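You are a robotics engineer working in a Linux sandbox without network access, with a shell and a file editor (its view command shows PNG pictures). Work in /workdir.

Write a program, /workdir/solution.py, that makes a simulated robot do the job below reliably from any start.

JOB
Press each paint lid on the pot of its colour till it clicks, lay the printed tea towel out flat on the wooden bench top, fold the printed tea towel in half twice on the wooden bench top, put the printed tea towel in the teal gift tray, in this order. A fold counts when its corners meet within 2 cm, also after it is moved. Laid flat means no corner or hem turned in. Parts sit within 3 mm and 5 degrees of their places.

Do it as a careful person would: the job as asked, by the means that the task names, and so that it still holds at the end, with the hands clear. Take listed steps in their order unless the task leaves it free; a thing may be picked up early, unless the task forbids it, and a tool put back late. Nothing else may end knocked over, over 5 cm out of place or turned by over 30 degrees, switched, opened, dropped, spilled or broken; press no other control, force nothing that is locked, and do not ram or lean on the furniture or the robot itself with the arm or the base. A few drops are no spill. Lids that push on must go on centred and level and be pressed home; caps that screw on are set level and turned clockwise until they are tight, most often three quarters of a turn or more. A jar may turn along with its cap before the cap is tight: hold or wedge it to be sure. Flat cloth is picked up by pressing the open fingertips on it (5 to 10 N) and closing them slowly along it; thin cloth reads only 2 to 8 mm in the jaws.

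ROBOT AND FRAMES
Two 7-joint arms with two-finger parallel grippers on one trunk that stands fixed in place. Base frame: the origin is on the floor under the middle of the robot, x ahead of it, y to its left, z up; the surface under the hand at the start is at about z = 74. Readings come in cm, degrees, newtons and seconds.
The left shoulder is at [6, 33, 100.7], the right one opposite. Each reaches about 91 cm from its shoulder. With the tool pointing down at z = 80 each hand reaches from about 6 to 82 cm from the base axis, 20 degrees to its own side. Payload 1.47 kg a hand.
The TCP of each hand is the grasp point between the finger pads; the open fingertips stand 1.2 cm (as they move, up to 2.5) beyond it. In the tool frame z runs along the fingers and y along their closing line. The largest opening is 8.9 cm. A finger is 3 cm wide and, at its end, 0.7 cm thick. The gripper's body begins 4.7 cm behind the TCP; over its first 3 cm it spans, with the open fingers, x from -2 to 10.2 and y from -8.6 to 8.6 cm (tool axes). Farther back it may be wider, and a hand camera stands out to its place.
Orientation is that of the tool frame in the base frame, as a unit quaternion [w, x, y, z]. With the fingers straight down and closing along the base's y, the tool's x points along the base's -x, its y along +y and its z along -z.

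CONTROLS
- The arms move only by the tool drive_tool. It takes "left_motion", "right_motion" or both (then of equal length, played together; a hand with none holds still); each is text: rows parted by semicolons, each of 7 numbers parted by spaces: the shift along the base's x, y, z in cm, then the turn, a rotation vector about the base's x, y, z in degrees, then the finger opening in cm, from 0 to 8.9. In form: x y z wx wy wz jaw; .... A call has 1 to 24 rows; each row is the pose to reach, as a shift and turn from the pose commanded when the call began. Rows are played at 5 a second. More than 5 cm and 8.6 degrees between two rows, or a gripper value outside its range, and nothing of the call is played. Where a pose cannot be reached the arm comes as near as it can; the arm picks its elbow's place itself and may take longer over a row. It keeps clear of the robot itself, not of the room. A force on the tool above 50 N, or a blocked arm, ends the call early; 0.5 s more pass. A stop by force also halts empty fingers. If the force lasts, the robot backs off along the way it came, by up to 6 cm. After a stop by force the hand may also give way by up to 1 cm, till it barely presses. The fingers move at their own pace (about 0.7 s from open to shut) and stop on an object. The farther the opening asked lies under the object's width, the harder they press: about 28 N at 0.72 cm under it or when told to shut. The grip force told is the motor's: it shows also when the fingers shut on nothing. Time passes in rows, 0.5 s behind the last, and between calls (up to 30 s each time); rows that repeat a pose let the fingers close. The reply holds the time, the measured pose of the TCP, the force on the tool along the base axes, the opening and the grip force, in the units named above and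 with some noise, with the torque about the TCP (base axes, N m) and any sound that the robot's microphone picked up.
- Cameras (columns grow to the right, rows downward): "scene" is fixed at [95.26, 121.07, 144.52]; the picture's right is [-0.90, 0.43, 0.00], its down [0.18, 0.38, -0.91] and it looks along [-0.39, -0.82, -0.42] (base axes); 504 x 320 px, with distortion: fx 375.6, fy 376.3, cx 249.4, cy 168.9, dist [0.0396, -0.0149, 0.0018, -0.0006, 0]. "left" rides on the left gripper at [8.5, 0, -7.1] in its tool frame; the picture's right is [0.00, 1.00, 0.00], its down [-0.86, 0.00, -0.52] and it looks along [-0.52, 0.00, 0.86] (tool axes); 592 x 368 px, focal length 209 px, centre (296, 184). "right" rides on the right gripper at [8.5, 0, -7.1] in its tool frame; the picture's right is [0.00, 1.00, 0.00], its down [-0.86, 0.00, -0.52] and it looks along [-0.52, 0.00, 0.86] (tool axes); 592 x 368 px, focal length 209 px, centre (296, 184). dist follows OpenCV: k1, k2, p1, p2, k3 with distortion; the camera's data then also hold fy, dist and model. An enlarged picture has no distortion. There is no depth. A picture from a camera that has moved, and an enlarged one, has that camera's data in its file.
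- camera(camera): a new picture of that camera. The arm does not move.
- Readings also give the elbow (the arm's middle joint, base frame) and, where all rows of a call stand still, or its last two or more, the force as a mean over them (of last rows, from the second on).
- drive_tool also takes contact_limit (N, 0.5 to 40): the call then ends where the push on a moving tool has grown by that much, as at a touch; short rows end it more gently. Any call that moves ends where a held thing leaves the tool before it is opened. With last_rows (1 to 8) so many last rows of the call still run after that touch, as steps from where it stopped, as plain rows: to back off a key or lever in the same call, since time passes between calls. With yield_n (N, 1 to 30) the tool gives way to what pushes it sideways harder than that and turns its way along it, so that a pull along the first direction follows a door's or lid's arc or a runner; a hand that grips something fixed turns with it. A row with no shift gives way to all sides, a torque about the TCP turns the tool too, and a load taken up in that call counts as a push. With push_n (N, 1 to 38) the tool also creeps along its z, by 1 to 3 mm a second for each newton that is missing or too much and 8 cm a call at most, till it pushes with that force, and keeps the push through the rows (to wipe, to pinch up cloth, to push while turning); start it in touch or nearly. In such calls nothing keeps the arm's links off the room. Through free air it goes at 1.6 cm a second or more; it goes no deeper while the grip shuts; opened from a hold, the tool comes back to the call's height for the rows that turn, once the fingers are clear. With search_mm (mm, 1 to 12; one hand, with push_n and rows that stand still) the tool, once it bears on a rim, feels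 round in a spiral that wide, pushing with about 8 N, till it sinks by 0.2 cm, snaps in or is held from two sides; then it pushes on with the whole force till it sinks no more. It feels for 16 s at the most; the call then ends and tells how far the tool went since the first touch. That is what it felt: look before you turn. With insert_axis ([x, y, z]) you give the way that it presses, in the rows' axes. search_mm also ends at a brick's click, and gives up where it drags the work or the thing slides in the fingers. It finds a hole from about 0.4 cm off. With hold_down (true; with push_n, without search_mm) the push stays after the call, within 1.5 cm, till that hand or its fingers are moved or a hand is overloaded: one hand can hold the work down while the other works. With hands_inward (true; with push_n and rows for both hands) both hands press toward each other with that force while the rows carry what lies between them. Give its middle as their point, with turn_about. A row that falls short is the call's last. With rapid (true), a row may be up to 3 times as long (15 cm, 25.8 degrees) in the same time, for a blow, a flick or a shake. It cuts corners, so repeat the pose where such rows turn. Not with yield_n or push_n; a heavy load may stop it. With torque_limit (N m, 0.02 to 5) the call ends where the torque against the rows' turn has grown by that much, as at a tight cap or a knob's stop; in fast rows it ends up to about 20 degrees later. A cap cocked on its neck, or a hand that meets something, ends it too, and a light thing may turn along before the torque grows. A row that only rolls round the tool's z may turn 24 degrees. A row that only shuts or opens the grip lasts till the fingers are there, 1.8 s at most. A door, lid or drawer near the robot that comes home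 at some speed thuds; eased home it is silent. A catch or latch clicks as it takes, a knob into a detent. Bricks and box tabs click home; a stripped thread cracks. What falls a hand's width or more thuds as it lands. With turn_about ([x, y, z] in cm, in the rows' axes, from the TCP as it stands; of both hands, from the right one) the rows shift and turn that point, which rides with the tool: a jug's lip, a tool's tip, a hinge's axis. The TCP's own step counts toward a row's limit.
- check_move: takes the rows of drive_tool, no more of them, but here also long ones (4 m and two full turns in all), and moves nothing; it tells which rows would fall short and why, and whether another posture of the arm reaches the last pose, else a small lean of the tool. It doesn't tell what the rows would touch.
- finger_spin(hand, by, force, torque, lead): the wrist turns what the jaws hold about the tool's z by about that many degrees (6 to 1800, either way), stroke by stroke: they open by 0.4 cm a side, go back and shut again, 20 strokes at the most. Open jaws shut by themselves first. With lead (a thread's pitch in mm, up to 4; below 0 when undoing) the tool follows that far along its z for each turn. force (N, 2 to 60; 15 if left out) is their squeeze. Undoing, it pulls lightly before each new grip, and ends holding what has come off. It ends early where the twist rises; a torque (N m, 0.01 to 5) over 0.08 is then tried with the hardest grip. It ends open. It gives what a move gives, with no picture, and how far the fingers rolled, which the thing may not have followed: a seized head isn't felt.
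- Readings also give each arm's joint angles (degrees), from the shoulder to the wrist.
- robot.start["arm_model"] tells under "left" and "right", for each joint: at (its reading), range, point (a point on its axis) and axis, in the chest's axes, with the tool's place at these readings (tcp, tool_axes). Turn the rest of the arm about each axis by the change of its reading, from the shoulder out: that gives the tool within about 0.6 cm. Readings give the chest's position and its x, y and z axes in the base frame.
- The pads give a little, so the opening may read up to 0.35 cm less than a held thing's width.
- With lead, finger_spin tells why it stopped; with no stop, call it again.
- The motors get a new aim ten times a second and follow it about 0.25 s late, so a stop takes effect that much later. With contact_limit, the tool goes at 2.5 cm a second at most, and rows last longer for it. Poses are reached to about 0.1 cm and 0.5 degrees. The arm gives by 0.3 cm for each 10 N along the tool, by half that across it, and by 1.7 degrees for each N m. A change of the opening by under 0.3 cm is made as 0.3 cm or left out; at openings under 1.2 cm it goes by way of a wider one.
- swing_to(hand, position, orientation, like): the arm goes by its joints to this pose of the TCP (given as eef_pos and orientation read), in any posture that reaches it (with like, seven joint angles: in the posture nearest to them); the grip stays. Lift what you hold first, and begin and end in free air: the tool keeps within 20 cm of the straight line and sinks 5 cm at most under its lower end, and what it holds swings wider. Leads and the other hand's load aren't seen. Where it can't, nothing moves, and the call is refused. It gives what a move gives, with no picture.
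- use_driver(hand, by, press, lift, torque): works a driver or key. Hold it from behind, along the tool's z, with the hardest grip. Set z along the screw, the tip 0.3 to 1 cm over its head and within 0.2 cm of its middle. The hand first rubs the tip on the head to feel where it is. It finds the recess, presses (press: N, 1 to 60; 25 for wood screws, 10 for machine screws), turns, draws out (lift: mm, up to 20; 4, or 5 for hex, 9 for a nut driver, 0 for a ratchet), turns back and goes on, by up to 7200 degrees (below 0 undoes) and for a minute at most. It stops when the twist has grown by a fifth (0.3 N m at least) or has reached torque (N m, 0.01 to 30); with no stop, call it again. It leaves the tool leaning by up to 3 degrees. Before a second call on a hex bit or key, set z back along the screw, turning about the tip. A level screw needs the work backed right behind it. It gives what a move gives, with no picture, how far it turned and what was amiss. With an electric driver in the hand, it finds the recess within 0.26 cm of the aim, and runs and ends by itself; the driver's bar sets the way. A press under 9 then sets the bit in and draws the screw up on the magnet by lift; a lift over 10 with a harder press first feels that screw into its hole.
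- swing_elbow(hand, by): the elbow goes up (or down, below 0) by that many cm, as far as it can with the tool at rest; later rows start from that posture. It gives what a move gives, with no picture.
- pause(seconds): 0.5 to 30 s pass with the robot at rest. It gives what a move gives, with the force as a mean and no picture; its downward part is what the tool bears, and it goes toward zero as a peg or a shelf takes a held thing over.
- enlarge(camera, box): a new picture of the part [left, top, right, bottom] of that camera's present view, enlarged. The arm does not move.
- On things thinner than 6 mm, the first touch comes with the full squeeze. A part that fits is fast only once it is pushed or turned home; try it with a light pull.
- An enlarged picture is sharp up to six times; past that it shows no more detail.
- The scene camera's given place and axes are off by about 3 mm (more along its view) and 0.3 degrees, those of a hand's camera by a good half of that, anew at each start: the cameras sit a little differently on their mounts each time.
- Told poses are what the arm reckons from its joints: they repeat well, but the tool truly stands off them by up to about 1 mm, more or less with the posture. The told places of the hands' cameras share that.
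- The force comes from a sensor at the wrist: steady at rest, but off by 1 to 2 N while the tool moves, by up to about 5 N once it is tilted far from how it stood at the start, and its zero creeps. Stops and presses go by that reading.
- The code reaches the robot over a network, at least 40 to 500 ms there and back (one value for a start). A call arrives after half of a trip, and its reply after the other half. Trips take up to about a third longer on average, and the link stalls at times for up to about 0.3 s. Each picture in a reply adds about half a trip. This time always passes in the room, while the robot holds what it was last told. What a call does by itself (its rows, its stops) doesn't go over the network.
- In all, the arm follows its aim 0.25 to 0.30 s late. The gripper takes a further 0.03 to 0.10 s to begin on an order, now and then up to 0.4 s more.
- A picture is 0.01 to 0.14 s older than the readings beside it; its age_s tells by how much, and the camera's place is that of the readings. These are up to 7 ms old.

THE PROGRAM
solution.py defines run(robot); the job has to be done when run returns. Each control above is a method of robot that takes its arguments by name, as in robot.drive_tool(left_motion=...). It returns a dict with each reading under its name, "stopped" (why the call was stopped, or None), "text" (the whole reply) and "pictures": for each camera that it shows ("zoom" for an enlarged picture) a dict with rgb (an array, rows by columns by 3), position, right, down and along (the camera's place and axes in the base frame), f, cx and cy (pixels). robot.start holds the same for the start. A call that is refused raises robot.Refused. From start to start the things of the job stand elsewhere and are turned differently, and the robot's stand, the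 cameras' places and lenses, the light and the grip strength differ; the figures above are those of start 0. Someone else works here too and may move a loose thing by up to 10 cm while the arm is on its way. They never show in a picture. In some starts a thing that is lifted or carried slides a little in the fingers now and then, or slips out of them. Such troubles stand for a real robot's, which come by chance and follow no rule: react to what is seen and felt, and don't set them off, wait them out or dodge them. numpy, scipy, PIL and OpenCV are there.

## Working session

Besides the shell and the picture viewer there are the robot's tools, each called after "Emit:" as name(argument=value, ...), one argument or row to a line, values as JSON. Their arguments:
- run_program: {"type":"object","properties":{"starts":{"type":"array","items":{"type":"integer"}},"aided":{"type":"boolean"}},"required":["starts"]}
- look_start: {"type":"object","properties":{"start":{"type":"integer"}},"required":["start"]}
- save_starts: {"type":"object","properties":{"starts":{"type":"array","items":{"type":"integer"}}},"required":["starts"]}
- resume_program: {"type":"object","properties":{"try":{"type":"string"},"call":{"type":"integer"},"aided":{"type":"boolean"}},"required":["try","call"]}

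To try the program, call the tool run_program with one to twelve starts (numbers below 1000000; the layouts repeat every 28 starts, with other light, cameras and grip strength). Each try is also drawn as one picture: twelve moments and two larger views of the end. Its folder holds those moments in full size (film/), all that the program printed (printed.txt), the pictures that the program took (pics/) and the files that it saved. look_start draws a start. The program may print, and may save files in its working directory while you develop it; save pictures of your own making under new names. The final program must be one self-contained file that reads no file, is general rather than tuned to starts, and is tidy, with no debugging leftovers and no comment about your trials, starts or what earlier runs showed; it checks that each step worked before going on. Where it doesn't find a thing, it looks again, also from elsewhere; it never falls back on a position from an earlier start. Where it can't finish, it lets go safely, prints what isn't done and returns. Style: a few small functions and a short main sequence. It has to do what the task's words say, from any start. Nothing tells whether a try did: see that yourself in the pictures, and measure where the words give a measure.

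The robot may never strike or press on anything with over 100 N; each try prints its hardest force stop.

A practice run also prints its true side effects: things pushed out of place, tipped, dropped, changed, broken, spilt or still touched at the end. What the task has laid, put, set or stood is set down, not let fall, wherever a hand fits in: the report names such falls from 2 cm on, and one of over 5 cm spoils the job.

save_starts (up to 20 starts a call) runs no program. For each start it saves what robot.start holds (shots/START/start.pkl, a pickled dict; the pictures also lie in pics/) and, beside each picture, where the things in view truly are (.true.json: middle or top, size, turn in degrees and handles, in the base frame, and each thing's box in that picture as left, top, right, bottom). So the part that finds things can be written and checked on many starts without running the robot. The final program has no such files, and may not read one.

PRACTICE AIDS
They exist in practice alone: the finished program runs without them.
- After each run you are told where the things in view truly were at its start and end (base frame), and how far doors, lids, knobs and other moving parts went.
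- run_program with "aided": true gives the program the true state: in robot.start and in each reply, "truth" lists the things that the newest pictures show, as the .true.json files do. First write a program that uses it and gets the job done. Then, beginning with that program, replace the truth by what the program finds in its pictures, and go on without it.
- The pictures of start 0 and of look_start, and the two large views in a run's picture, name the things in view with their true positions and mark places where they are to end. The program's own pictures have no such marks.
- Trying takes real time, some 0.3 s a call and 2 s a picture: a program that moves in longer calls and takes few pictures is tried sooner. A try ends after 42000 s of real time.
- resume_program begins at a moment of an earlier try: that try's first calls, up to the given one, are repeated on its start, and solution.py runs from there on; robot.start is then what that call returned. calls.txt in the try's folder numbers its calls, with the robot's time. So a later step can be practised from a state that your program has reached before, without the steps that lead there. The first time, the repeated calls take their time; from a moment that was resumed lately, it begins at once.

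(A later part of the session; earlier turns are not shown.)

```bash
cd /workdir; cat src/clothsee.py; echo ------; cat src/dev.py; echo -----; cat src/devcloth.py; echo ----; cat src/e9.py; cat tools/mk.sh
```

```text
LONG, SHORT = 48.0, 35.0
STARS = np.array([(2.67 + 10.67 * i, 3.5 + 7 * j) for i in range(2) for j in range(2)])
HEARTS = np.array([(8, 7), (8, 14), (18.67, 7)])
TRAY_SIZE, TRAY_HEIGHT = vec(22.5, 30), 3.5
BENCH_AREA = (10, -70), (105, 75)
Corner = collections.namedtuple("Corner", "xy long short flaw")


def largest(mask, weight=None):
    """The connected part of the mask that holds the most weight."""
    parts, count = ndi.label(mask)
    totals = ndi.sum(mask if weight is None else weight, parts, range(1, count + 1))
    return parts == 1 + np.argmax(totals) if count and max(totals) > 0 else mask & False


def flooded(rgb, inside, outside):
    """The inside, grown up to the sharpest edges that part it from the outside."""
    return cv2.watershed(np.uint8(rgb), np.int32(np.where(inside, 2, outside))) == 2


def shades(rgb):
    return np.moveaxis(np.log(cv2.GaussianBlur(np.float32(rgb), (0, 0), 0.8) + 5), -1, 0)


def wood_colour(pic):
    """Warmth (red over blue) and blue of the bench top, which is the warmest large thing in the picture."""
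    r, g, b = shades(pic["rgb"])
    brown = (r > 4.3) & (abs(r - b - 0.35) < 0.3) & (abs(r - g - 0.63 * (r - b)) < 0.05)
    if not brown.any():
        raise Setback("the bench is not to be seen")
    wood = brown & (r - b > np.percentile((r - b)[brown], 80) - 0.12)
    return np.median((r - b)[wood]), np.median(b[wood])


class Scene(Plan):
    """Wood, tray and towel as one picture shows them on the level z; plain is the weight of cloth that shows no print."""

    def __init__(self, pic, z=TOP, area=BENCH_AREA, cell=0.2, plain=0.0):
        super().__init__(pic, z, *area, cell)
        r, g, b = shades(self.rgb)
        warmth, blue = wood_colour(pic)
        self.clear = self.seen & (np.maximum(r, b) > 4.3)
        self.wood = self.clear & (r - b > warmth - 0.15) & (r - g < 0.45)
        self.teal = self.seen & (g - r > 0.35) & (b - g < 0.3)
        stars = self.clear & (b - g > 0.2) & (b - r > 0.3) & (g - r < 1.3 * (b - g))
        hearts = self.clear & (r - g > 0.4) & (r - g > 2.8 * (g - b))
        blue = np.median(b[self.wood]) if self.wood.mean() > 0.1 else blue
        paleness = np.where(self.clear & (r - b < warmth - 0.1) & (g - r < 0.2), (warmth - r + b).clip(max=0.4) + b - blue, 0)
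        pale, marks = paleness > (0.58 if plain else 0.8), stars | hearts
        sure = ndi.binary_closing(pale | marks, iterations=2)
        cloth = ndi.binary_opening(sure | flooded(self.rgb, sure, paleness < 0.25) & (paleness > 0.45), iterations=2)
        self.printed = pale & ndi.maximum_filter(marks, int(5 / cell))
        self.cloth = ndi.binary_fill_holes(largest(cloth, self.printed + plain * pale))
        self.stars, self.hearts = self.middles(self.clear & (b - g > 0.12) & (b - r > 0.18)), self.middles(hearts)

    def middles(self, marks):
        _, _, stats, middles = cv2.connectedComponentsWithStats(np.uint8(marks & self.cloth))
        return self.low + self.cell * middles[1:, ::-1][stats[1:, -1] * self.cell ** 2 > 1.3]

    def area(self):
        return self.cloth.sum() * self.cell ** 2

    def points(self):
        if self.area() < 4:
            raise Setback("the towel is not to be seen")
        return self.xy[self.cloth]

    def farthest(self, direction):
        return self.points()[np.argmax(self.points() @ direction)]

    def axis(self, near):
        """The way of the outline's sides that is nearest to this one."""
        return toward(nearest_turn(cv2.minAreaRect(np.float32(self.points()))[2], heading(near), 90))

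    def at(self, mask, xy):
        return ndi.map_coordinates(mask, ((np.atleast_2d(xy) - self.low) / self.cell).T, order=0)

    def cover(self, xy, radius):
        return (self.cloth | self.printed)[norm(self.xy - xy) < radius].mean()

    def corner(self, u, v, near=None):
        """The corner of the outline between the sides that face u and v."""
        points = self.points()
        points = points[norm(points - (self.farthest(u + v) if near is None else near)) < 3.5]
        return u * np.percentile(points @ u, 98) + v * np.percentile(points @ v, 98)

    def ends(self, across, side=-1):
        """The left and right end of the side that runs this way and faces to its left (-1) or right (1)."""
        return np.array([self.corner(side * right_of(across), SIDE[h] * across) for h in HANDS])

    def frames(self):
        """For each star, taken as a corner star, the corner that the print implies and the ways of its long and short edge."""
        for star, heart, turn in itertools.product(self.stars, self.hearts, (1, -1)):
            if 5.2 < norm(heart - star) < 7.4:
                angle = heading(heart - star) - turn * heading(HEARTS[0] - STARS[0])
                axes = np.array([toward(angle), toward(angle + 90 * turn)])
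                pairs = [(due, min(seen - star, key=lambda mark: norm(mark - due)))
                         for marks, seen in ((STARS[1:], self.stars), (HEARTS, self.hearts)) for due in (marks - STARS[0]) @ axes]
                angle += np.mean([nearest_turn(heading(mark) - heading(due), 0) for due, mark in pairs if norm(mark - due) < 1.7])
                axes = np.array([toward(angle), toward(angle + 90 * turn)])
                yield star - STARS[0] @ axes, axes

    def flaw(self, xy, axes):
        """How much the outline differs from a square corner here; the tip weighs most."""
        spots = np.mgrid[-3:5:0.25, -3:5:0.25].reshape(2, -1).T
        depth, places = spots.min(1), xy + spots @ axes
        wrong = np.where(depth > 0, ~self.at(self.cloth, places), self.at(self.cloth | ~self.seen, places))
        return np.sum(wrong * (abs(depth) > 0.6) / (1 + norm(spots) / 2)) / 16

    def corners(self, limit=0.25):
        """The towel's own corners that lie open on the bench."""
        found = []
        for c in sorted((Corner(xy, *axes, self.flaw(xy, axes)) for xy, axes in self.frames()), key=lambda c: c.flaw):
            if c.flaw < limit and all(norm(c.xy - f.xy) > 6 for f in found):
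                found.append(c._replace(xy=self.corner(-c.long, -c.short, c.xy)))
        return found

    def tips(self):
        """The four ends of the outline's diagonals, in order round it."""
        return np.array([self.farthest(toward(heading(self.axis((1, 0))) + a)) for a in (45, 135, 225, 315)])

    def lies_flat(self):
        """Whether the whole print shows, with full sides and a margin beyond each corner star."""
        if len(self.stars) < 25 or self.area() < LONG * SHORT:
            return False
        sides = list(zip(self.tips(), np.roll(self.tips(), -1, 0), (LONG, SHORT, LONG, SHORT)))
        gaps = ndi.distance_transform_edt(~self.cloth) * self.cell
        return all(norm(a - b) > full - 2 and self.at(gaps, np.linspace(a, b)).max() < 1.6 and norm(self.stars - a).min() > 2.8 for a, b, full in sides)
------


import os as _os, time as _time, json as _json, traceback as _tb
try:
    START = int(_os.getcwd().split("start")[-1].split("_")[0])
except ValueError:
    START = -1
TRUTH = {}
CAP = [3400]


def log(*a):
    a = [np.round(x, 2).tolist() if isinstance(x, (np.ndarray, float, np.floating)) else x for x in a]
    if START < 0:
        print(*a)
        return
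    with open("log.txt", "a") as f:
        print(*a, file=f)


class Spy:
    """Logs every call."""
    def __init__(self, robot):
        self._r = robot
        self.start = robot.start
        self.n = 0
        self.k = 0
        self.t0 = _time.time()
        TRUTH.update({t["name"]: t for t in robot.start.get("truth", [])})
        self.Refused = robot.Refused

    def __getattr__(self, name):
        f = getattr(self._r, name)

        def call(**kw):
            if _time.time() - self.t0 > CAP[0]:
                raise TimeoutError("cap")
            try:
                rep = f(**kw)
            except Exception as e:
                log("EXC", name, kw, repr(e))
                raise
            self.n += 1
            TRUTH.update({t["name"]: t for t in rep.get("truth", [])})
            head = "#%d [%.0f]" % (self.n, _time.time() - self.t0)
            if name in ("camera", "enlarge"):
                tw = {t["name"]: t for t in rep.get("truth", [])}.get("printed tea towel", {})
                log(head, "PIC", self.k, *kw.values(), tw.get("own_corners", ""), tw.get("lies_open", ""), tw.get("top_z", ""))
                if "truth" in rep:
                    _json.dump(rep["truth"], open("truth%03d.json" % self.k, "w"))
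                self.k += 1
            elif "time_s" in rep:
                b = Bot.__new__(Bot); b.state = rep
                hs = [h for h in HANDS if h + "_motion" in kw or kw.get("hand") == h]
                known = ("eef_pos", "orientation", "wrist_force", "ft_torque", "width", "finger_force", "joint angles", "elbow", "mean force", "joints allow")
                extra = [l for l in rep["text"].split("\n") if not l.startswith(("chest", "time_s", "stopped")) and not any(k in l.split(":")[0] for k in known)]
                log(head, "t=%.1f" % rep["time_s"], "" if name == "drive_tool" else name,
                    *["%s n=%d %s F%s w%.2f j7=%d |" % (h[0], kw.get(h + "_motion", "").count(";") + 1, np.round(b.pose(h), 2).tolist(), b.force(h).tolist(), b.width(h), rep[h + "_joint angles"][6]) for h in hs],
                    {k: v for k, v in kw.items() if "motion" not in k} or "", (rep["stopped"] or "")[:160], extra or "")
            return rep
        return call


def resumed(robot, folder):
    """A bot for a resumed try, with the white balance of that try's first pictures."""
    pics = {}
    for h in HANDS:
        p = _json.load(open("/workdir/runs/%s/pics/000_%s.json" % (folder, h)))
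        pics[h] = {k: np.array(v, float) if k in ("position", "right", "down", "along") else v for k, v in p.items()}
        pics[h]["rgb"] = cv2.imread("/workdir/runs/%s/pics/000_%s.png" % (folder, h))[:, :, ::-1].copy()
    spy = Spy(robot)
    spy.start = dict(robot.start, pictures=pics)
    return Bot(spy)
-----


V = {"beyond1": (-0.2, 0.7), "beyond2": 0.45, "along2": 0.7, "aside1": 0.0, "iron": 3.5, "force4": 8, "chase": (1, 1)}


def TW():
    t = TRUTH.get("printed tea towel", {})
    if "own_corners" not in t:
        return ""
    c = np.array(t["own_corners"])
    return "TW " + " ".join("(%.1f %.1f %.1f)" % (p[0], p[1], p[2] - 74) for p in c) + " xy %.1f xyz %.1f open %s top %.1f" % (
        norm((c[:, None] - c)[..., :2]).max(), norm(c[:, None] - c).max(), t.get("lies_open"), t["top_z"] - 74)


def DIST(p):
    return norm(np.array(TRUTH.get("printed tea towel", {}).get("own_corners", [[0, 0, 0]])) - p[:3]).round(1)


def zoom(bot, hands, tag):
    for h in hands:
        bot.look(h, (166, 130, 426, 292))
    log("Z_" + tag, *[bot.width(h) for h in hands])


def GOOD_ENOUGH(turn):
    return turn >= 3 and TRUTH.get("printed tea towel", {}).get("lies_open", 0) >= 0.93


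def LATE(bot):
    if _time.time() - getattr(bot.robot, "t0", 1e18) > CAP[0] - 900:
        raise TimeoutError("late")


def GROSS():
    c = np.array(TRUTH.get("printed tea towel", {}).get("own_corners", np.zeros((4, 3))))[:, :2]
    c = c[np.argsort(-c[:, 1])]
    if max(norm(c[0] - c[1]), norm(c[2] - c[3])) > 3.5:
        raise Setback("gross fold 1")


def GROSS2():
    c = np.array(TRUTH.get("printed tea towel", {}).get("own_corners", np.zeros((4, 3))))[:, :2]
    if norm(c[:, None] - c).max() > 4.5:
        raise Setback("gross fold 2")
----

ORDER = [0, 1, 2, 3]


def layers():
    return np.array(TRUTH["printed tea towel"]["own_corners"])[ORDER]


def note(bot, hand, tag):
    bot.look(hand, (166, 100, 426, 262))
    c = layers()
    r = (c - (*c[:3, :2].mean(0), 74)) * (1, -1, 1)
    log("STATE %-8s" % tag, " ".join("(%4.1f %4.1f %4.1f)" % tuple(p) for p in r), "xy %.1f" % norm((c[:, None] - c)[..., :2]).max(), "at", c[:3, :2].mean(0), bot.width(hand))


def hover(bot, hand, yaw=180):
    carry(bot, over(hand, layers().mean(0)[:2] + 4 * toward(yaw), 8, yaw), jaw=OPEN)


def drag(bot, hand, pin, inward, yaw, jaws, base, force):
    def at(jaw):
        slope = step / (jaw + FINGER)
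        return advance(pose(pin + inward * jaw / 2, TOP + base + step / 2, yaw, inward * np.degrees(slope)), TIP - tip_length(jaw))
    step = LAYER
    carry(bot, *({hand: raised(at(jaws[0]), z)} for z in (6, 3, 1.5)), jaw=jaws[0])
    unloaded, now = bot.wrench(hand), at(jaws[0])
    carry(bot, {hand: now}, step=0.4)
    for jaw, ahead in zip(jaws, jaws[1:]):
        for _ in range(5):
            press, excess = finger_loads(bot, hand, unloaded, inward * (jaw + FINGER))
            log("LOAD", jaw, vec(press, excess, step, base))
            if press - abs(excess) > 0.5 * force:
                break
            tilt = 0.07 * np.clip(excess / press, -1, 1) if press > 3 else 0
            step += tilt
            base += np.clip((press - force) / 20, -force / 25, 0.6) - tilt / 2
            bot.play({hand: [[*motion(now, at(jaw)), jaw]]})
            now = at(jaw)
        bot.play({hand: [[*motion(now, at(ahead)), ahead]]})
        now = at(ahead)
        log("AFTER", vec(*finger_loads(bot, hand, unloaded, inward * (ahead + FINGER))))


def draw_out(bot, hand, out, side, yaw):
    c = layers()[:, :2]
    outline, top = (c[:3] @ out).max(), c[3] @ out
    log("DEFICIT", outline - top)
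    if outline - top < 0.9:
        return
    xy = out * (outline - 0.55) + side * ((c @ side).min() - 1.5)
    gap = outline - top + 0.9
    drag(bot, hand, xy, -out, yaw, np.linspace(gap, 1.25, max(2, int((gap - 1.25) / 0.45) + 1)), 0.45, 10)
    note(bot, hand, "drawn")
    bot.play({hand: [[0, 0, rise, 0, 0, 0, 1.25] for rise in (0.7, 2, 5)]})


def REPAIR(bot, bench, scene):
    along = scene.axis(X)
    out = right_of(along)
    for way, side, yaw in ((out, along, 180), (along, out, 90)):
        c = layers()[:, :2]
        if norm(c[:, None] - c).max() > 1.6 and (c[:3] @ way).max() - c[3] @ way > 1.2:
            draw_out(bot, "right", way, side, heading(along) + yaw)
            hover(bot, "right")
            note(bot, "right", "after")
            log("REPAIRED", TW())
    return scene


STARTS = [580, 584, 585, 587, 589, 592, 595, 601, 608, 612, 613, 615]


def main(robot):
    bot = Bot(Spy(robot))
    k = STARTS.index(START) if START in STARTS else 0
    bench = Bench(bot)
    log("BENCH", bench.edge, bench.lane, TRUTH["wooden bench top"]["top"][0] - 40)
    for attempt in range(5):
        a, b = (k + attempt) % 2, (k // 2 + attempt) % 2
        V.update(fourfold=FOURFOLD_EDGE._replace(right=Grip(90, INSET, (3.3, 3.9)[a])), force4=(8, 13)[a], chase=(b, 1), beyond1=((-0.2, 0.7), (-0.3, 0.3))[b])
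        log("CHECK attempt", attempt, ("d3.3", "d3.9 bal")[a], ("open", "chase")[b])
        try:
            scene = flatten(bot, bench)
            c = np.array(TRUTH["printed tea towel"]["own_corners"])[:, :2]
            ORDER[:] = [int(np.argmax((c - c.mean(0)) @ v)) for v in ((1, -1), (-1, -1), (-1, 1), (1, 1))]
            pack_towel(bot, bench, scene)
        except Setback as trouble:
            log("SETBACK", trouble, [f.name for f in _tb.extract_tb(trouble.__traceback__)][2:])
            let_go(bot, bench)


def run(robot):
    try:
        main(robot)
    except Exception:
        log(_tb.format_exc())
#!/bin/sh
cd /workdir/src && cat base.py geom.py dev.py lidsee.py lids.py clothsee.py devcloth.py cloth.py $1.py > ../solution.py
```

```bash
cd /workdir; cat src/e28.py; echo -----; cat src/dry.py; cat tmp/t7.py
```

```text
ORDER = [3, 0, 1, 2]
SPINE = Edge(0, -1, 4, Grip(270, 2.6, 5.3), Grip(270, 2.6, 5.3))


def layers():
    return np.array(TRUTH["printed tea towel"]["own_corners"])[ORDER]


def state(bot, tag, tray=True, box=None, cam="left"):
    bot.look(cam, box)
    note(bot, tag, tray)


def note(bot, tag, tray=True):
    c = layers()
    r = c - (*c[:, :2].mean(0), 74 + 0.4 * tray)
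    r = r[:, [1, 0, 2]] if tray else r * (1, -1, 1)
    log("STATE %-8s" % tag, " ".join("(%4.1f %4.1f %4.1f)" % tuple(p) for p in r), "xy %.1f 3d %.1f" % (norm((c[:, None] - c)[..., :2]).max(), norm(c[:, None] - c).max()),
        "mean", c[:, :2].mean(0), "hand", bot.pose("left")[:3] - (0, 0, 74.4), TRUTH["printed tea towel"]["lies_open"], TRUTH["printed tea towel"]["top_z"])


def lift_spine(bot, bench, scene, edge):
    hold = Hold(edge, scene.ends(scene.axis(toward(edge.way)), edge.side))
    carry(bot, above(hold.bites, 12), jaw=OPEN)
    carry(bot, above({h: bite._replace(xy=bite.xy + 4 * bite.out) for h, bite in hold.bites.items()}, 10), jaw=OPEN)
    hold = Hold(edge, bench.ends_below(hold.ends, edge.side, 1.3))
    hold.opening = edge.right.depth + 1.5
    log("ENDS", 4, *hold.ends, TW())
    stroke(bot, hold.bites, (*np.arange(hold.opening, 1.3, -0.5), 0), 0.43, 0, 12, (5.5, 3, 1.5), True)
    state(bot, "shut", False, (166, 100, 426, 262))
    log("HELD", *[bot.width(h) for h in HANDS])
    return hold


def land(bot, bench, hold, path):
    across = bench.tray_way
    far = right_of(across)
    start, angle = hold.ends.mean(0), heading(way_of(hold.ends))
    way = (0, 0, 3), (0, 0, 9), (0, 0.05, 13), (0.1, 0.3, 17), (0.5, 0.7, 18), (1, 1, 18)
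    middle = lambda a: bench.tray + far * (a - hold.edge.right.depth) - 1.0 * across
    carry(bot, *(hold.poses(start + (middle(path[0][0]) - start) * gone, toward(angle + (90 - angle) * turned), -1, z) for gone, turned, z in way), step=3.5)
    state(bot, "hung")
    for part in (path[:3], path[3:5], path[5:]):
        carry(bot, *(hold.poses(middle(a), across, -1, h + 0.4) for a, h in part), step=1.2)
        note(bot, "land")
    state(bot, "down")
    a = path[-1][0]
    release(bot, {h: -far for h in HANDS}, ((1.3, 0, 0), (2.5, 0, 0), (4, 0, 0.3), (4, 0, 2), (4, 0, 4.5)))
    carry(bot, hold.poses(middle(a), across, -1, 9))
    state(bot, "laid")
    carry(bot, over("right", bot.pose("right")[:2] - 8 * Y, 16, bot.pose("right")[3]))
    carry(bot, over("left", bench.tray + (0, -6), 24, 270) | over("right", (bench.edge + 20, bench.tray[1] - 45), 24, 270), jaw=OPEN)
    state(bot, "intray")
    return Scene(bot.look("left"), TOP + 0.9, (bench.tray - 18, bench.tray + 18), 0.1)


def drag(bot, hand, pin, inward, yaw, jaws, base, force):
    def at(jaw):
        slope = step / (jaw + FINGER)
        return advance(pose(pin + inward * jaw / 2, TOP + base + step / 2, yaw, inward * np.degrees(slope)), TIP - tip_length(jaw))
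    step = LAYER
    carry(bot, *({hand: raised(at(jaws[0]), z)} for z in (6, 3, 1.5)), jaw=jaws[0])
    unloaded, now = bot.wrench(hand), at(jaws[0])
    carry(bot, {hand: now}, step=0.4)
    for jaw, ahead in zip(jaws, jaws[1:]):
        for _ in range(5):
            press, excess = finger_loads(bot, hand, unloaded, inward * (jaw + FINGER))
            log("LOAD", jaw, vec(press, excess, step, base))
            if press - abs(excess) > 0.5 * force:
                break
            tilt = 0.07 * np.clip(excess / press, -1, 1) if press > 3 else 0
            step += tilt
            base += np.clip((press - force) / 20, -force / 25, 0.6) - tilt / 2
            bot.play({hand: [[*motion(now, at(jaw)), jaw]]})
            now = at(jaw)
        bot.play({hand: [[*motion(now, at(ahead)), ahead]]})
        now = at(ahead)
        log("AFTER", vec(*finger_loads(bot, hand, unloaded, inward * (ahead + FINGER))))


def scan(bot, hand, corner, out, side, yaw, floor, steps):
    spot = lambda s, z: pose(corner + out * (s + 0.7) - side * 2.5, floor + z, yaw)
    carry(bot, {hand: spot(steps[0], 6)}, {hand: spot(steps[0], 2.5)}, jaw=0)
    bot.fingers([hand], 0, 0, 0)
    zero, now = bot.force(hand)[2], spot(steps[0], 2.5)
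    last = steps[0]
    c = layers()[:, :2]
    log("SCAN edges", (c - corner) @ out, "z", layers()[:, 2] - floor)
    for s in steps:
        path = [spot(last, 1.2), spot(last, 2.5), spot(s, 2.5), spot(s, 1.2), spot(s, 0.5)] + 3 * [spot(s, -0.05)]
        bot.play({hand: [[*motion(now, p), 0] for p in path]})
        now, last = path[-1], s
        f = bot.force(hand)[2] - zero
        log("PROBE %.1f F %.1f z %.2f" % (s, f, bot.pose(hand)[2] - floor), (bot.pose(hand)[:2] - corner) @ out - 0.7)
    carry(bot, {hand: spot(last, 6)})


PATH = (8.2, 16), (8.0, 13.6), (5.4, 12), (3.9, 10), (-0.1, 6), (-3.1, 3), (-4.4, 1.2), (-4.5, 0.75)


def run(robot):
    try:
        bot = resumed(robot, "042_start552")
        bench = Bench(bot)
        scene = fold_across(bot, bench, bench.close_view(vec(46, -8)))
        state(bot, "bench", False)
        scene = land(bot, bench, lift_spine(bot, bench, scene, SPINE), PATH)
        across = scene.axis(Y)
        far = right_of(across)
        corner = scene.corner(far, across)
        log("CORNER", corner, layers())
        spine = scene.corner(-far, across)
        yaw = heading(across) + 180
        for at, jaws in ((1.6, np.arange(5.4, 8.9, 0.55)), (9.0, np.arange(5.4, 8.9, 0.55))):
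            stroke(bot, {"left": Bite(spine + far * at - 2.2 * across, far, yaw)}, jaws, 0.001, 0.85, 9, (6, 3, 1.5), True)
            note(bot, "worm")
            bot.play({"left": [[0, 0, rise, 0, 0, 0, jaws[-1]] for rise in (1, 3, 6)]})
            state(bot, "wormed")
        c = layers()[:, :2]
        outline, top = (c[:3] @ far).max(), c[3] @ far
        xy = far * (outline - 0.55) + across * ((c @ across).min() - 1.5)
        gap = outline - top + 2.0
        drag(bot, "left", xy, -far, yaw, np.linspace(gap, 1.25, max(2, int((gap - 1.25) / 0.6) + 1)), 0.85, 10)
        note(bot, "drag")
        bot.play({"left": [[0, 0, rise, 0, 0, 0, 1.25] for rise in (0.7, 2, 5)]})
        state(bot, "dragged")
    except Exception:
        log(_tb.format_exc())
-----


TOP = 76.5
W = {}
_log = log
_init = Plan.__init__
Bot.width = lambda self, h: 0.5
Bot.wrench = lambda self, h: vec(0, 0, 11 if self.pose(h)[2] < TOP + 1.2 else 0, 0, 0, 0)
zoom = lambda *a: None


def fake_look(self, cam, box=None):
    if cam == "scene":
        return None
    p = self.pose(cam); R = rotation(p)
    return dict(position=tcp(p) + R.apply([8.5, 0, -7.1]), right=R.apply([0, 1, 0]), down=R.apply([-.856, 0, -.517]), along=R.apply([-.517, 0, .856]), f=209, cx=296, cy=184, rgb=np.zeros((240, 592, 3), np.uint8))


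Bot.look = fake_look


def paint(self, pic, z, low, high, cell):
    _init(self, pic, z, low, high, cell)
    xy = self.xy; rgb = self.rgb
    rgb[:] = 60
    rgb[xy[..., 0] > W["xn"]] = (140, 110, 88)
    rgb[(abs(xy - W["tray"]) < TRAY_SIZE / 2).all(-1)] = (20, 130, 140)
    o, u, v, a, b = W["towel"]
    q = (xy - o) @ np.array([u, v]).T
    m = (q > 0).all(-1) & (q < (a, b)).all(-1)
    rgb[m] = 235
    rgb[m & (norm((q - STARS[0] + (5.33, 3.5)) % (10.67, 7) - (5.33, 3.5)) < 1.2)] = (50, 80, 190)
    rgb[m & (norm((q - HEARTS[0] + (5.33, 3.5)) % (10.67, 7) - (5.33, 3.5)) < 1.2) & (q[..., 1] > 3) & (q[..., 1] < 32)] = (200, 50, 50)
    rgb[~self.seen] = 0


Plan.__init__ = paint


def log(*a):
    _log(*a)
    b = W.get("bench"); k = str(a[0])
    if k.startswith("#") and b:
        _log("    elbows", b.bot.state["left_elbow"], b.bot.state["right_elbow"], b.bot.state["left_joint angles"], b.bot.state["right_joint angles"])
    if k == "PRESS":
        W["n"] += 1
        if W["n"] == 1:
            W["towel"] = vec(b.edge + 24, b.lane + 2), toward(25), toward(115), 33, 14
        if W["n"] == 2:
            W["towel"] = vec(b.edge + 16, b.lane - 5), toward(-20), toward(70), 33, 14
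        if W["n"] == 3:
            s = 1 if START % 2 else -1
            W["towel"] = vec(b.edge + 7, min(b.lane + 10, 0) - 4), toward(-20 - 36 * s), toward(-20 + 54 * s), 30, 20
        if W["n"] == 4:
            W["towel"] = vec(b.edge + 12, b.lane + 1), toward(-54), toward(36), 30, 30
        if W["n"] == 5:
            W["towel"] = vec(max(b.edge + 4, 27), b.lane - 17.5), X, Y, 40, 35
            if START > 0 and START % 2:
                W["towel"] = vec(b.edge + 18, b.lane + 18), -Y, X, 42, 35
        if W["n"] == 6:
            W["towel"] = vec(max(b.edge + 3, 26), b.lane - 17.5), X, Y, 49, 35.4
    if k == "ENDS" and W["n"] >= 6 and a[1] < 4:
        W["m"] = W.get("m", 0) + 1
        x = max(b.edge + 28, 55) - 24.3
        if W["m"] == 1:
            W["towel"] = vec(x, b.lane - 17.5), X, Y, 24.3, 35
        if W["m"] == 2:
            W["towel"] = W["towel"][:4] + (28,)
        if W["m"] == 3:
            W["towel"] = W["towel"][0] + (0, 8), X, Y, 24.3, 10
    if k == "ENDS" and a[1] == 4:
        W["m"] = 9
    if k == "SHUT" and W.get("m") == 9:
        W["towel"] = W["towel"][0] + (0, 8), X, Y, 24.3, 10
    if k == "HUNG":
        W["towel"] = b.tray - (9.6, 13.15), X, Y, 17.5, 24.3
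    if k == "HELD" and W.get("m") == 2:
        W["towel"] = vec(W["towel"][0][0], max(W["towel"][0][1], min(-12, b.tray[1] - 38))), X, Y, 24.3, 17.5


def run(robot):
    try:
        bot = Bot(Spy(robot))
        W.update(xn=TRUTH["wooden bench top"]["top"][0] - 40, tray=vec(*TRUTH["towel tray"]["top"][:2]), n=0)
        W["towel"] = vec(*TRUTH["printed tea towel"]["centre"][:2]) - (10, 7), X, Y, 20, 14
        W["bench"] = bench = Bench(bot)
        log("BENCH", bench.edge, bench.lane, bench.tray, bench.tray_way)
        bot.go("right", pose((38, -46), 114, 340), pose((58, bench.lane - 36), 85, 180))
        pack_towel(bot, bench)
        log("DONE")
    except Exception:
        log(_tb.format_exc())

wood_colour = lambda pic: (np.log(145 / 93), np.log(93))
Scene.lies_flat = lambda self: self.area() > 1600

white_balance = lambda pic: np.ones(3)
GROSS = GROSS2 = lambda: 0; REPAIR = lambda bot, bench, scene: scene
# offline rehearsal with IK check of every row
import sys; sys.path.insert(0,'tools')
from fake import *
import ik as K
g={}; exec(open('solution.py').read(),g)
class F2(Fake):
    q={'left':None,'right':None}
    def drive_tool(s,**kw):
        st0=s.st
        for h in ('left','right'):
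            if h+'_motion' in kw:
                rs=kw[h+'_motion'].split(';'); m=0
                for i in range(1,len(rs)+1):
                    t=s.t; b=g['Bot'].__new__(g['Bot']); b.state=Fake.drive_tool(s,**{h+'_motion':';'.join(rs[:i])}); s.st=st0; s.t=t
                    m=max(m,g['stretch'](h,b.pose(h)))
                if m>64.35: print('STRETCHWARN',h,round(m,2),b.pose(h).round(1))
        st=Fake.drive_tool(s,**kw); b=g['Bot'].__new__(g['Bot']); b.state=st
        for h in ('left','right'):
            if h+'_motion' in kw and kw[h+'_motion'].count(';')>1:
                p=b.pose(h); q,e=K.ik(h,p)
                rel=p[3]-g['heading'](p[:3]-g['SHOULDER'][h])
                if e>0.3 or not 10<rel<350: print('IKWARN',h,p.round(1),round(e,1),round(rel))
        return st
g['run'](F2(int(sys.argv[1])))
```

```bash
cd /workdir; ls runs | tail -15; ls runs/051_start552 runs/047_start580 | head -60; cat tools/f3.py; cat tmp/edlib.py; tail -30 runs/051_start552/log.txt | cut -c1-220
```

```text
047_start584
047_start585
047_start587
047_start589
047_start592
047_start595
047_start601
047_start608
047_start612
047_start613
047_start615
048_start552
049_start552
050_start552
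051_start552
runs/047_start580:
calls.txt
film
film.png
log.txt
pics
printed.txt
solution.py
truth000.json
truth001.json
truth002.json
truth003.json
truth004.json
truth005.json
truth006.json
truth007.json
truth008.json
truth009.json
truth010.json
truth011.json
truth012.json
truth013.json
truth014.json
truth015.json
truth016.json
truth017.json
truth018.json
truth019.json
truth020.json
truth021.json
truth022.json
truth023.json
truth024.json
truth025.json
truth026.json
truth027.json
truth028.json
truth029.json
truth030.json
truth031.json
truth032.json
truth033.json
truth034.json
truth035.json
truth036.json
truth037.json
truth038.json
truth039.json
truth040.json
truth041.json
truth042.json
truth043.json
truth044.json
truth045.json
truth046.json
truth047.json
truth048.json
truth049.json
truth050.json
truth051.json
# f3.py RUN [starts] : corners by layer (L1..L4) in the towel's frame (toward hems, toward open selvedge), per stage
import sys,re,glob,numpy as np
def tw(l): return np.array([list(map(float,t.split())) for t in re.findall(r'\(([-\d. ]+)\)',l.split('TW')[1].split('xy')[0])])
def f(v): return '('+' '.join('%4.1f'%x for x in v)+')'
run=sys.argv[1]; KEYS=tuple(sys.argv[3].split(',')) if len(sys.argv)>3 else ('LOOSE','SWEPT','HUNG','CORNERS 1')
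for d in sorted(glob.glob(f'/workdir/runs/{run}_start*'),key=lambda d:int(d.split('start')[1])):
    if len(sys.argv)>2 and sys.argv[2]!='-' and d.split('start')[1] not in sys.argv[2].split(','): continue
    L=open(d+'/log.txt').read().split('\n')
    var=[l for l in L if l.startswith('VARIANT')]
    print('==',d.split('start')[1],[l for l in L if l.startswith('TAG')][:1],re.findall(r'\[(\d+)\]',[l for l in L if l.startswith('#')][-1])[0],'s')
    o=None; tray=False; pend=[]
    for i,l in enumerate(L):
        if l.startswith('VIEW_flat'):
            o=None; tray=False; pend=[]
            if l.split()[2]=='True':
                c=tw(l); m=c.mean(0); o=[int(np.argmax((c-m)[:,:2]@v)) for v in ((1,-1),(-1,-1),(-1,1),(1,1))]
                pend=['flat%s z'%l.split()[1]+f(c[o,2])]
        if o is None: continue
        if l.startswith('HELD'): pend.append('%s%s/%s'%(l.split()[1][0],*l.split()[2:4]))
        if l.startswith(('SETBACK','Traceback','CHECK')): print('   ',*pend,l[:150]); pend=[]
        if l.startswith('HUNG'): tray=True
        if l.startswith(KEYS) and 'TW (' in l:
            c=tw(l)[o]; D=np.linalg.norm((c[:,None]-c)[...,:2],axis=-1)
            if D[0,3]>25 and D[1,2]>25:
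                print('   ',*pend,'F1 R'+f((c[0]-c[1])[:2]*(1,-1))+' L'+f((c[3]-c[2])[:2])+' z'+f(c[:,2])); pend=[]
            else:
                r=c-np.r_[c[:,:2].mean(0),0.4*tray]; r=r[:,[1,0,2]] if tray else r*(1,-1,1)
                if l.startswith('HUNG'): r[:,2]-=r[:,2].min()
                print('    %-6s'%l.split()[0],' '.join(f(p) for p in r),'xy %.1f 3d %.1f'%(D.max(),np.linalg.norm(c[:,None]-c,axis=-1).max()),*pend); pend=[]
import re
p='/workdir/src/cloth.py'; s=open(p).read()
def sub(a,b):
    global s
    assert s.count(a)==1,(s.count(a),a); s=s.replace(a,b)
def block(a,b,new):
    global s
    i=s.index(a); j=s.index(b,i) if b else len(s); s=s[:i]+new+s[j:]
#73 [350] t=349.0  l n=4 [36.94, 36.76, 76.14, 271.94, -0.08, -0.08] F[0.1, -0.2, -0.4] w5.35 j7=80 |   
#74 [353] t=350.5  l n=4 [36.85, 36.83, 74.67, 271.94, 0.0, -0.16] F[0.4, -0.5, 1.3] w5.35 j7=81 |   
LOAD [1.7, -0.21, 0.0, 0.9]
#75 [357] t=351.5  l n=1 [36.95, 36.84, 74.56, 271.94, 0.16, 0.0] F[-0.8, -0.8, 7.0] w5.44 j7=82 |   
LOAD [7.4, 0.78, 0.0, 0.54]
PRESS
#76 [367] t=353.6  l n=7 [38.41, 36.88, 73.49, 271.78, -0.57, 0.07] F[-1.8, -0.3, 4.8] w8.80 j7=86 |   
AFTER [5.2, -4.07]
STATE worm     (-1.0 -0.4  0.1) (-0.8  0.1  0.1) ( 0.5  0.5  0.1) ( 1.2 -0.3  0.8) xy 2.2 3d 2.3 mean [42.08, 40.48] hand [38.41, 36.88, -0.91] 0.26 77.3
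#77 [372] t=355.0  l n=3 [38.57, 36.82, 79.26, 271.78, 0.0, 0.0] F[0.3, -0.1, 0.0] w8.68 j7=80 |  stopped in row 3 (left hand): the held thing left the tool; the commanded pose is now the measured one 
#78 [372] PIC 27 left [[42.2, 39.8, 74.5], [42.6, 40.9, 74.5], [41.8, 41.7, 75.3], [41.7, 39.5, 74.5]] 0.26 77.3
STATE wormed   (-1.0 -0.4  0.1) (-0.7  0.1  0.1) ( 0.4  0.5  0.1) ( 1.2 -0.3  0.9) xy 2.2 3d 2.3 mean [42.08, 40.47] hand [38.57, 36.82, 4.86] 0.26 77.3
#79 [374] t=356.8  l n=3 [40.71, 38.0, 76.41, 271.78, -2.02, -0.27] F[0.2, -0.1, -0.1] w2.76 j7=83 |   
#80 [379] t=358.5  l n=4 [40.81, 37.9, 75.01, 272.19, -2.43, 0.12] F[0.1, 0.1, 0.3] w2.76 j7=86 |   
LOAD 2.77 [0.4, -1.31, 0.13, 0.85]
#81 [383] t=359.4  l n=1 [40.84, 37.91, 74.81, 272.19, -2.27, 0.12] F[-0.9, 0.1, 5.8] w2.81 j7=86 |   
LOAD 2.77 [5.9, -0.7, 0.13, 0.45]
#82 [392] t=360.9  l n=1 [41.34, 37.94, 74.86, 272.11, -2.52, 0.36] F[0.7, -0.4, 4.9] w1.99 j7=87 |   
AFTER [5.0, 2.01]
LOAD 2.01 [5.0, 2.01, 0.13, 0.45]
#83 [397] t=361.9  l n=1 [41.44, 37.94, 74.81, 272.03, -3.33, 0.18] F[-0.1, -1.1, 10.4] w1.99 j7=87 |   
LOAD 2.01 [10.5, 5.8, 0.16, 0.19]
#84 [405] t=362.8  l n=1 [41.42, 37.95, 74.8, 272.03, -3.65, 0.18] F[0.2, -1.3, 10.1] w2.04 j7=87 |   
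LOAD 2.01 [10.2, 3.33, 0.2, 0.19]
#85 [416] t=364.3  l n=1 [41.64, 37.97, 74.82, 271.95, -5.67, -0.1] F[-3.7, -1.9, 12.5] w1.12 j7=87 |   
AFTER [12.6, -2.43]
STATE drag     (-0.8 -0.7  0.0) (-0.6 -0.2  0.1) ( 0.6  0.3  0.1) ( 0.9  0.5  0.5) xy 2.1 3d 2.1 mean [42.45, 40.42] hand [41.64, 37.97, 0.42] 0.25 77.3
#86 [423] t=365.7  l n=3 [41.5, 37.93, 79.41, 272.11, -5.92, 0.13] F[0.2, -0.1, 0.0] w1.32 j7=85 |  stopped in row 3 (left hand): the held thing left the tool; the commanded pose is now the measured one 
#87 [424] PIC 28 left [[42.5, 39.8, 74.5], [43.0, 41.0, 74.5], [42.9, 41.6, 75.0], [42.0, 39.5, 74.5]] 0.25 77.3
STATE dragged  (-1.0 -0.6  0.1) (-0.7 -0.1  0.1) ( 0.5  0.4  0.1) ( 1.1  0.3  0.6) xy 2.3 3d 2.3 mean [42.6, 40.48] hand [41.5, 37.93, 5.01] 0.25 77.3
```

```bash
cd /workdir; cat src/lidsee.py src/lids.py; cat src/e7.py
```

```text
LID_RADIUS, LID_HEIGHT = 1.97, 1.2
RIM_INNER, RIM_OUTER, POT_TOP = 1.45, 1.71, TOP + 4.2
HUES = {"red": -1, "orange": 22, "yellow": 45, "green": 130, "blue": 224}
COLOURS = (*HUES, "black")
PAINT_AREA = (15, -100), (90, 15)


def hue_and_saturation(rgb):
    hsv = cv2.cvtColor(np.float32(rgb).reshape(-1, 1, 3) / 255, cv2.COLOR_RGB2HSV).reshape(np.shape(rgb))
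    return hsv[..., 0], hsv[..., 1]


def colour_at(plan, i):
    """Names a round patch by its least glaring part."""
    rgb = plan.rgb[norm(plan.xy - plan.xy[i]) < 1.1]
    hue, saturation = hue_and_saturation(rgb[rgb.min(1) <= np.percentile(rgb.min(1), 35)].mean(0))
    name = min(HUES, key=lambda n: abs(nearest_turn(hue - HUES[n], 0)))
    return name if saturation > (0.16 if name == "green" else 0.27) else "black"


def spot_pots(pic):
    """Open pots by colour: white rings, darker inside and outside."""
    plan = Plan(pic, POT_TOP, *PAINT_AREA, 0.15)
    white = np.log(cv2.GaussianBlur(plan.rgb.min(2), (0, 0), 0.7) + 20)
    inside, rim, outside = (plan.around(white, r) for r in (1.1, 1.6, 2.3))
    score = np.sort(np.sqrt(np.clip(rim - inside, 0, 0.5) * np.clip(rim - outside, 0, 0.5)), 0)[:10].mean(0)
    return {colour_at(plan, i): plan.xy[i] for i in plan.peaks(score, 0.23, 2)}


def spot_lids(pic):
    """Lids by colour: plain discs that stand out from wood."""
    plan = Plan(pic, TOP + LID_HEIGHT, *PAINT_AREA, 0.25)
    rgb = cv2.GaussianBlur(plan.rgb, (0, 0), 0.8)
    colour = lab(rgb) * np.float32([0.6, 1, 1])
    inside = plan.around(colour, 1.45)
    contrast = np.sort(norm(inside - plan.around(colour, 3.0)), 0)[1:5].mean(0)
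    hue, saturation = hue_and_saturation(rgb)
    on_wood = plan.around(np.float32((hue < 50) & (saturation > 0.15)), 3.5).mean(0) > 0.35
    score = contrast / (norm(inside - colour).mean(0) + 4) * on_wood * ndi.binary_erosion(plan.seen, iterations=8)
    return {colour_at(plan, i): vec(*plan.xy[i], TOP + LID_HEIGHT) for i in plan.peaks(score, 1.8, 2)}


def round_edge(pic, image, discs, radius, near, far, step):
    """Outward steps of the image along each disc's outline, which lies at height near on the camera's side and far on the other.

    A disc is x, y, z and the lean of its axis as in a pose."""
    axes = Rot.from_rotvec(np.c_[discs[:, 4], -discs[:, 3], 0 * discs[:, 3]], degrees=True).as_matrix()
    out = np.einsum("nij,jk->nki", axes[..., :2], toward(np.arange(0, 360, 7.5)))
    facing = np.einsum("nki,ni->nk", out, pic["position"] - discs[:, :3]) > radius
    middle = discs[:, None, :3] + np.where(facing, near, far)[..., None] * axes[:, None, :, 2]
    px = project(pic, middle + radius * out)
    way = px - project(pic, middle)
    way *= step / norm(way)[..., None]
    return sample(image, px + way) - sample(image, px - way)


def fit_disc(pic, image, rate, guess, spread):
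    """Coarse to fine, from several tilts; returns the disc and how well its outline shows."""
    spread, scale = vec(*spread), pic["f"] / norm(guess[:3] - pic["position"])
    pitch = vec(0, 0, 0, *unit(pic["along"][:2])) * spread
    fits = []
    for disc in np.unique([guess - 1.5 * pitch, guess, guess + 1.5 * pitch], axis=0):
        for blur, shift, lean in ((0.2, 1, 0.2), (0.07, 0.35, 0.6), (0.035, 0.15, 0.3)):
            soft, step = cv2.GaussianBlur(image, (0, 0), blur * scale), 1.2 * blur * scale
            disc = maximise(lambda d: rate(soft, d, step) - 0.002 * norm((d - guess) / (spread + 1e-6)) ** 2, disc, spread * [shift, shift, shift, lean, lean], 9, 160)
        fits.append((disc, rate(soft, disc[None], step)[0]))
    return max(fits, key=lambda fit: fit[1])


def fit_lid(pic, colour, guess, spread):
    def rate(image, discs, step):
        outline, face = (round_edge(pic, image, discs, LID_RADIUS, near, 0.56, step) for near in (-0.6, 0.56))
        return (np.arcsinh(-outline[..., 0] / 0.08) + 0.1 * np.arcsinh(abs(face[..., 1]) / 0.03)).mean(1) / 3
    image = np.dstack([tint(pic["rgb"], colour), np.log(np.float32(pic["rgb"]).mean(2) + 10)])
    return fit_disc(pic, image, rate, guess, spread)


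def tint(rgb, colour):
    """How strongly each pixel shows this colour, whatever the shading."""
    rgb = np.float32(rgb) + 10
    if colour == "black":
        return -0.7 * np.log(rgb[..., 0]) - abs(rgb[..., 0] - rgb[..., 2]) / 150
    return rgb @ np.float32(np.cos(np.radians(HUES[colour] - vec(0, 120, 240)))) / rgb.mean(-1)


def fit_rim(pic, xy):
    def rate(image, discs, step):
        inner, outer = (np.tanh(round_edge(pic, image, discs, r, 0, 0, step) / 50).mean(1) for r in (RIM_INNER, RIM_OUTER))
        return 0.25 * inner - 0.75 * outer
    return fit_disc(pic, np.float32(pic["rgb"].min(2)), rate, vec(*xy, POT_TOP, 0, 0), (0.6, 0.6, 0.2, 0, 0))


LID_HAND = "right"
PAINT_VIEWS = [pose((38, -46), 114, 340), pose((60, -46), 110, 180), pose((45, -68), 108, 250), pose((45, -25), 108, 250), pose((50, -55), 100, 100)]
CLOSE_UP = (176, 115, 416, 264)


class PaintSet:
    """Where the pots and the loose lids were last seen."""

    def __init__(self, bot):
        self.bot, self.pots, self.lids, self.shut = bot, {}, {}, set()
        self.views = itertools.cycle(PAINT_VIEWS)

    def survey(self, colours):
        for view in itertools.islice(self.views, len(PAINT_VIEWS)):
            self.bot.shift(LID_HAND, (0, 0, max(0, 88 - self.bot.pose(LID_HAND)[2])))
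            self.bot.go(LID_HAND, reachable(LID_HAND, view))
            pic = self.bot.look(LID_HAND)
            open_pots = spot_pots(pic)
            self.pots.update(open_pots)
            for colour, lid in spot_lids(pic).items():
                raised = locate(pic, project(pic, lid), POT_TOP)
                if all(norm(raised[:2] - pot) > 2.5 for pot in self.pots.values()):
                    self.lids[colour] = lid
                elif colour not in open_pots:
                    self.lids.setdefault(colour, raised)
            if all(c in self.pots and c in self.lids for c in colours):
                return True
        return False

    def yaw(self):
        """The hand's turn that closes the fingers along the rows of pots."""
        xy = np.array(list(self.pots.values()))
        gaps = [heading(a - b) for a, b in itertools.combinations(xy, 2) if norm(a - b) < 6.3]
        return np.median([nearest_turn(g, 180, 90) for g in gaps or [0]])


def upright(xy, z, yaw):
    return reachable(LID_HAND, pose(xy, z, yaw), 64.7)


def holds_lid(bot):
    return 3.7 < bot.width(LID_HAND) < 4.35


def finger_room(pic, lid):
    """The turn at which the fingers come down on the plainest ground."""
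    plan = Plan(pic, lid[2] - LID_HEIGHT / 2, lid[:2] - 5, lid[:2] + 5, 0.2)
    offset, colour = plan.xy - lid[:2], lab(plan.rgb)
    ground = np.median(colour[abs(norm(offset) - 3.3) < 0.4], 0)

    def clutter(yaw):
        under = (abs(offset @ toward(yaw)) < 1.8) & (abs(abs(offset @ toward(yaw + 90)) - 3.5) < 0.65)
        return max(np.percentile(norm(colour[under] - ground), 95), 9) + abs(yaw - 180) / 30
    return min(range(90, 271, 10), key=clutter)


def fetch_lid(bot, colour, near, yaw):
    bot.go(LID_HAND, upright(near, near[2] + 7.5, yaw), jaw=5.4)
    pic = bot.look(LID_HAND, CLOSE_UP)
    lid, quality = fit_lid(pic, colour, vec(*near, 0, 0), (0.7, 0.7, 0.5, 13, 13))
    log("LIDFIT", colour, lid, quality, TRUTH.get(colour + " paint lid"))
    if quality < 0.42:
        raise Setback("the lid is not where it was")
    yaw = finger_room(pic, lid) if norm(lid[3:]) < 9 else nearest_turn(heading(lid[3:]), 180, 180)
    bot.go(LID_HAND, upright(lid, lid[2] + 5, yaw))
    bot.go(LID_HAND, upright(lid, lid[2] - 0.9, yaw), step=0.45, contact_limit=3.5)
    depth = lid[2] - bot.pose(LID_HAND)[2]
    if depth > -0.1:
        bot.shift(LID_HAND, (0, 0, np.clip(depth - 0.35, 0.05, 0.5)))
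        bot.fingers([LID_HAND], 0)
    if not holds_lid(bot):
        bot.fingers([LID_HAND], 5.4)
        raise Setback("the fingers did not get the lid")
    bot.go(LID_HAND, upright(lid, max(POT_TOP, lid[2]) + 2.5, yaw), step=3)


def seating_pose(bot, colour, paints):
    """Sees lid and pot in one picture; returns the pose that has the lid on the pot's neck."""
    for last in (False, True):
        bot.go(LID_HAND, upright(paints.pots[colour], POT_TOP + 7, paints.yaw()))
        if not holds_lid(bot):
            raise Setback("the lid slipped out")
        pic, hand = bot.look(LID_HAND, CLOSE_UP), bot.pose(LID_HAND)
        rim, quality = fit_rim(pic, paints.pots[colour])
        paint = colour_at(Plan(pic, rim[2], rim[:2] - 1.2, rim[:2] + 1.2, 0.1), (12, 12))
        log("RIMFIT", colour, rim, quality, paint)
        if quality > 0.45 and paint in (colour, "black"):
            break
        if last or not paints.survey([colour]):
            raise Setback("the pot is not to be seen")
    paints.pots[colour] = rim[:2]
    lid, quality = fit_lid(pic, colour, vec(*advance(hand, -0.3)[:3], 0, 0), (0.3, 0.3, 0.3, 10, 10))
    log("INHAND", colour, lid - hand[[0, 1, 2, 4, 5]], quality, TRUTH.get(colour + " paint lid"))
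    if quality < 0.35 or norm(lid[3:]) > 9:
        raise Setback("the lid sits askew in the fingers")
    goal = hand[:3] + rim[:3] - lid[:3]
    return upright(goal, goal[2] - 0.1, hand[3])


def set_lid(bot, goal):
    above = goal + vec(0, 0, 1.0, 0, 0, 0)
    bot.go(LID_HAND, goal + vec(0, 0, 2.5, 0, 0, 0), goal + vec(0, 0, 1.3, 0, 0, 0), above, step=2.5)
    bot.settle(LID_HAND, above)
    bot.go(LID_HAND, goal, step=0.1, contact_limit=3)
    log("SET", bot.pose(LID_HAND) - goal)
    if bot.pose(LID_HAND)[2] > goal[2] + 0.35:
        bot.fingers([LID_HAND], 0, 0, push_n=6, search_mm=2.5)
    bot.fingers([LID_HAND], 4.7)
    bot.shift(LID_HAND, (0, 0, 2.5), step=1.3)


def press_lid(bot):
    """Presses with the shut fingertips, harder step by step and without side force, till the lid clicks."""
    bot.fingers([LID_HAND], 0)
    bot.go(LID_HAND, upright(bot.pose(LID_HAND), POT_TOP + 2.2, bot.pose(LID_HAND)[3]))
    zero = bot.force(LID_HAND)
    bot.shift(LID_HAND, (0, 0, -2), step=0.25, contact_limit=4)
    clicked = bot.heard("snap", "click")
    while not clicked and bot.force(LID_HAND)[2] < 40 and bot.pose(LID_HAND)[2] > POT_TOP:
        bot.shift(LID_HAND, (*(bot.force(LID_HAND) - zero)[:2] / 40, -0.3))
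        clicked = bot.heard("snap", "click")
    bot.shift(LID_HAND, (0, 0, 4), step=2)
    return clicked


def lay_aside(bot, paints):
    """Sets the held lid down on bare bench, where it lies level."""
    spot = np.mean(list(paints.pots.values()), 0) + (-3, 17)
    while any(norm(spot - lid[:2]) < 8 for lid in paints.lids.values()):
        spot[1] += 2
    bot.go(LID_HAND, upright(spot, POT_TOP + 5, 180))
    bot.go(LID_HAND, upright(spot, TOP, 180), step=0.45, contact_limit=5)
    bot.fingers([LID_HAND], 4.5, 5.4)


def shut_pot(bot, paints, colour, yaw):
    if not (colour in paints.pots and colour in paints.lids or paints.survey([colour])):
        raise Setback("lid or pot not found")
    fetch_lid(bot, colour, paints.lids[colour], yaw)
    set_lid(bot, seating_pose(bot, colour, paints))
    paints.lids[colour] = vec(*paints.pots[colour], POT_TOP)
    if press_lid(bot):
        paints.shut.add(colour)


def shut_pots(bot):
    """Returns the colours whose pots are still open."""
    paints = PaintSet(bot)
    paints.survey(COLOURS)
    for colour in sorted(COLOURS, key=lambda c: paints.pots.get(c, [99])[0]):
        for yaw in (180, 180, 260, 100, 220, 140):
            try:
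                shut_pot(bot, paints, colour, yaw)
            except Setback as trouble:
                log("SETBACK", colour, trouble)
                paints.lids.pop(colour, None)
                if holds_lid(bot):
                    lay_aside(bot, paints)
            if colour in paints.shut:
                break
    return set(COLOURS) - paints.shut


def run(robot):
    try:
        b = Bot(robot)
        xs, gap = [(30, 13.5), (38, 13.5), (30, 20), (38, 20)][START % 4]
        b.follow({"left": [pose((xs + gap, 9), 95, 180)], "right": [pose((xs, -25), 95, 350)]})
        for yaw, ln, lf in ((355, 0, 0), (355, 20, 0), (355, 20, -12), (180, 42, 0)):
            P = lambda y, wide=0: {"left": [pose((xs + gap, y + wide), 80, 180, (lf, 0))], "right": [pose((xs, y - wide), 80, yaw, (ln, 0))]}
            b.follow(P(-8, 15))
            for ys in (range(-8, -40, -5), range(-8, 30, 5)):
                out = []
                for y in ys:
                    g = P(y)
                    b.follow(g)
                    err = [round(float(norm(b.pose(h)[:3] - g[h][0][:3])), 1) for h in HANDS]
                    out.append((y, *err))
                    if max(err) > 1.5 or b.state["stopped"]:
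                        out.append([l[:230] for l in b.state["text"].splitlines() if "reach" in l or "meet" in l or "stopped" in l])
                        break
                log(xs, gap, yaw, ln, lf, out, b.state["left_elbow"], b.state["right_elbow"])
                b.look("scene")
                b.follow(P(-8))
            b.follow(P(-8, 15))
    except Exception:
        log(_tb.format_exc())
```

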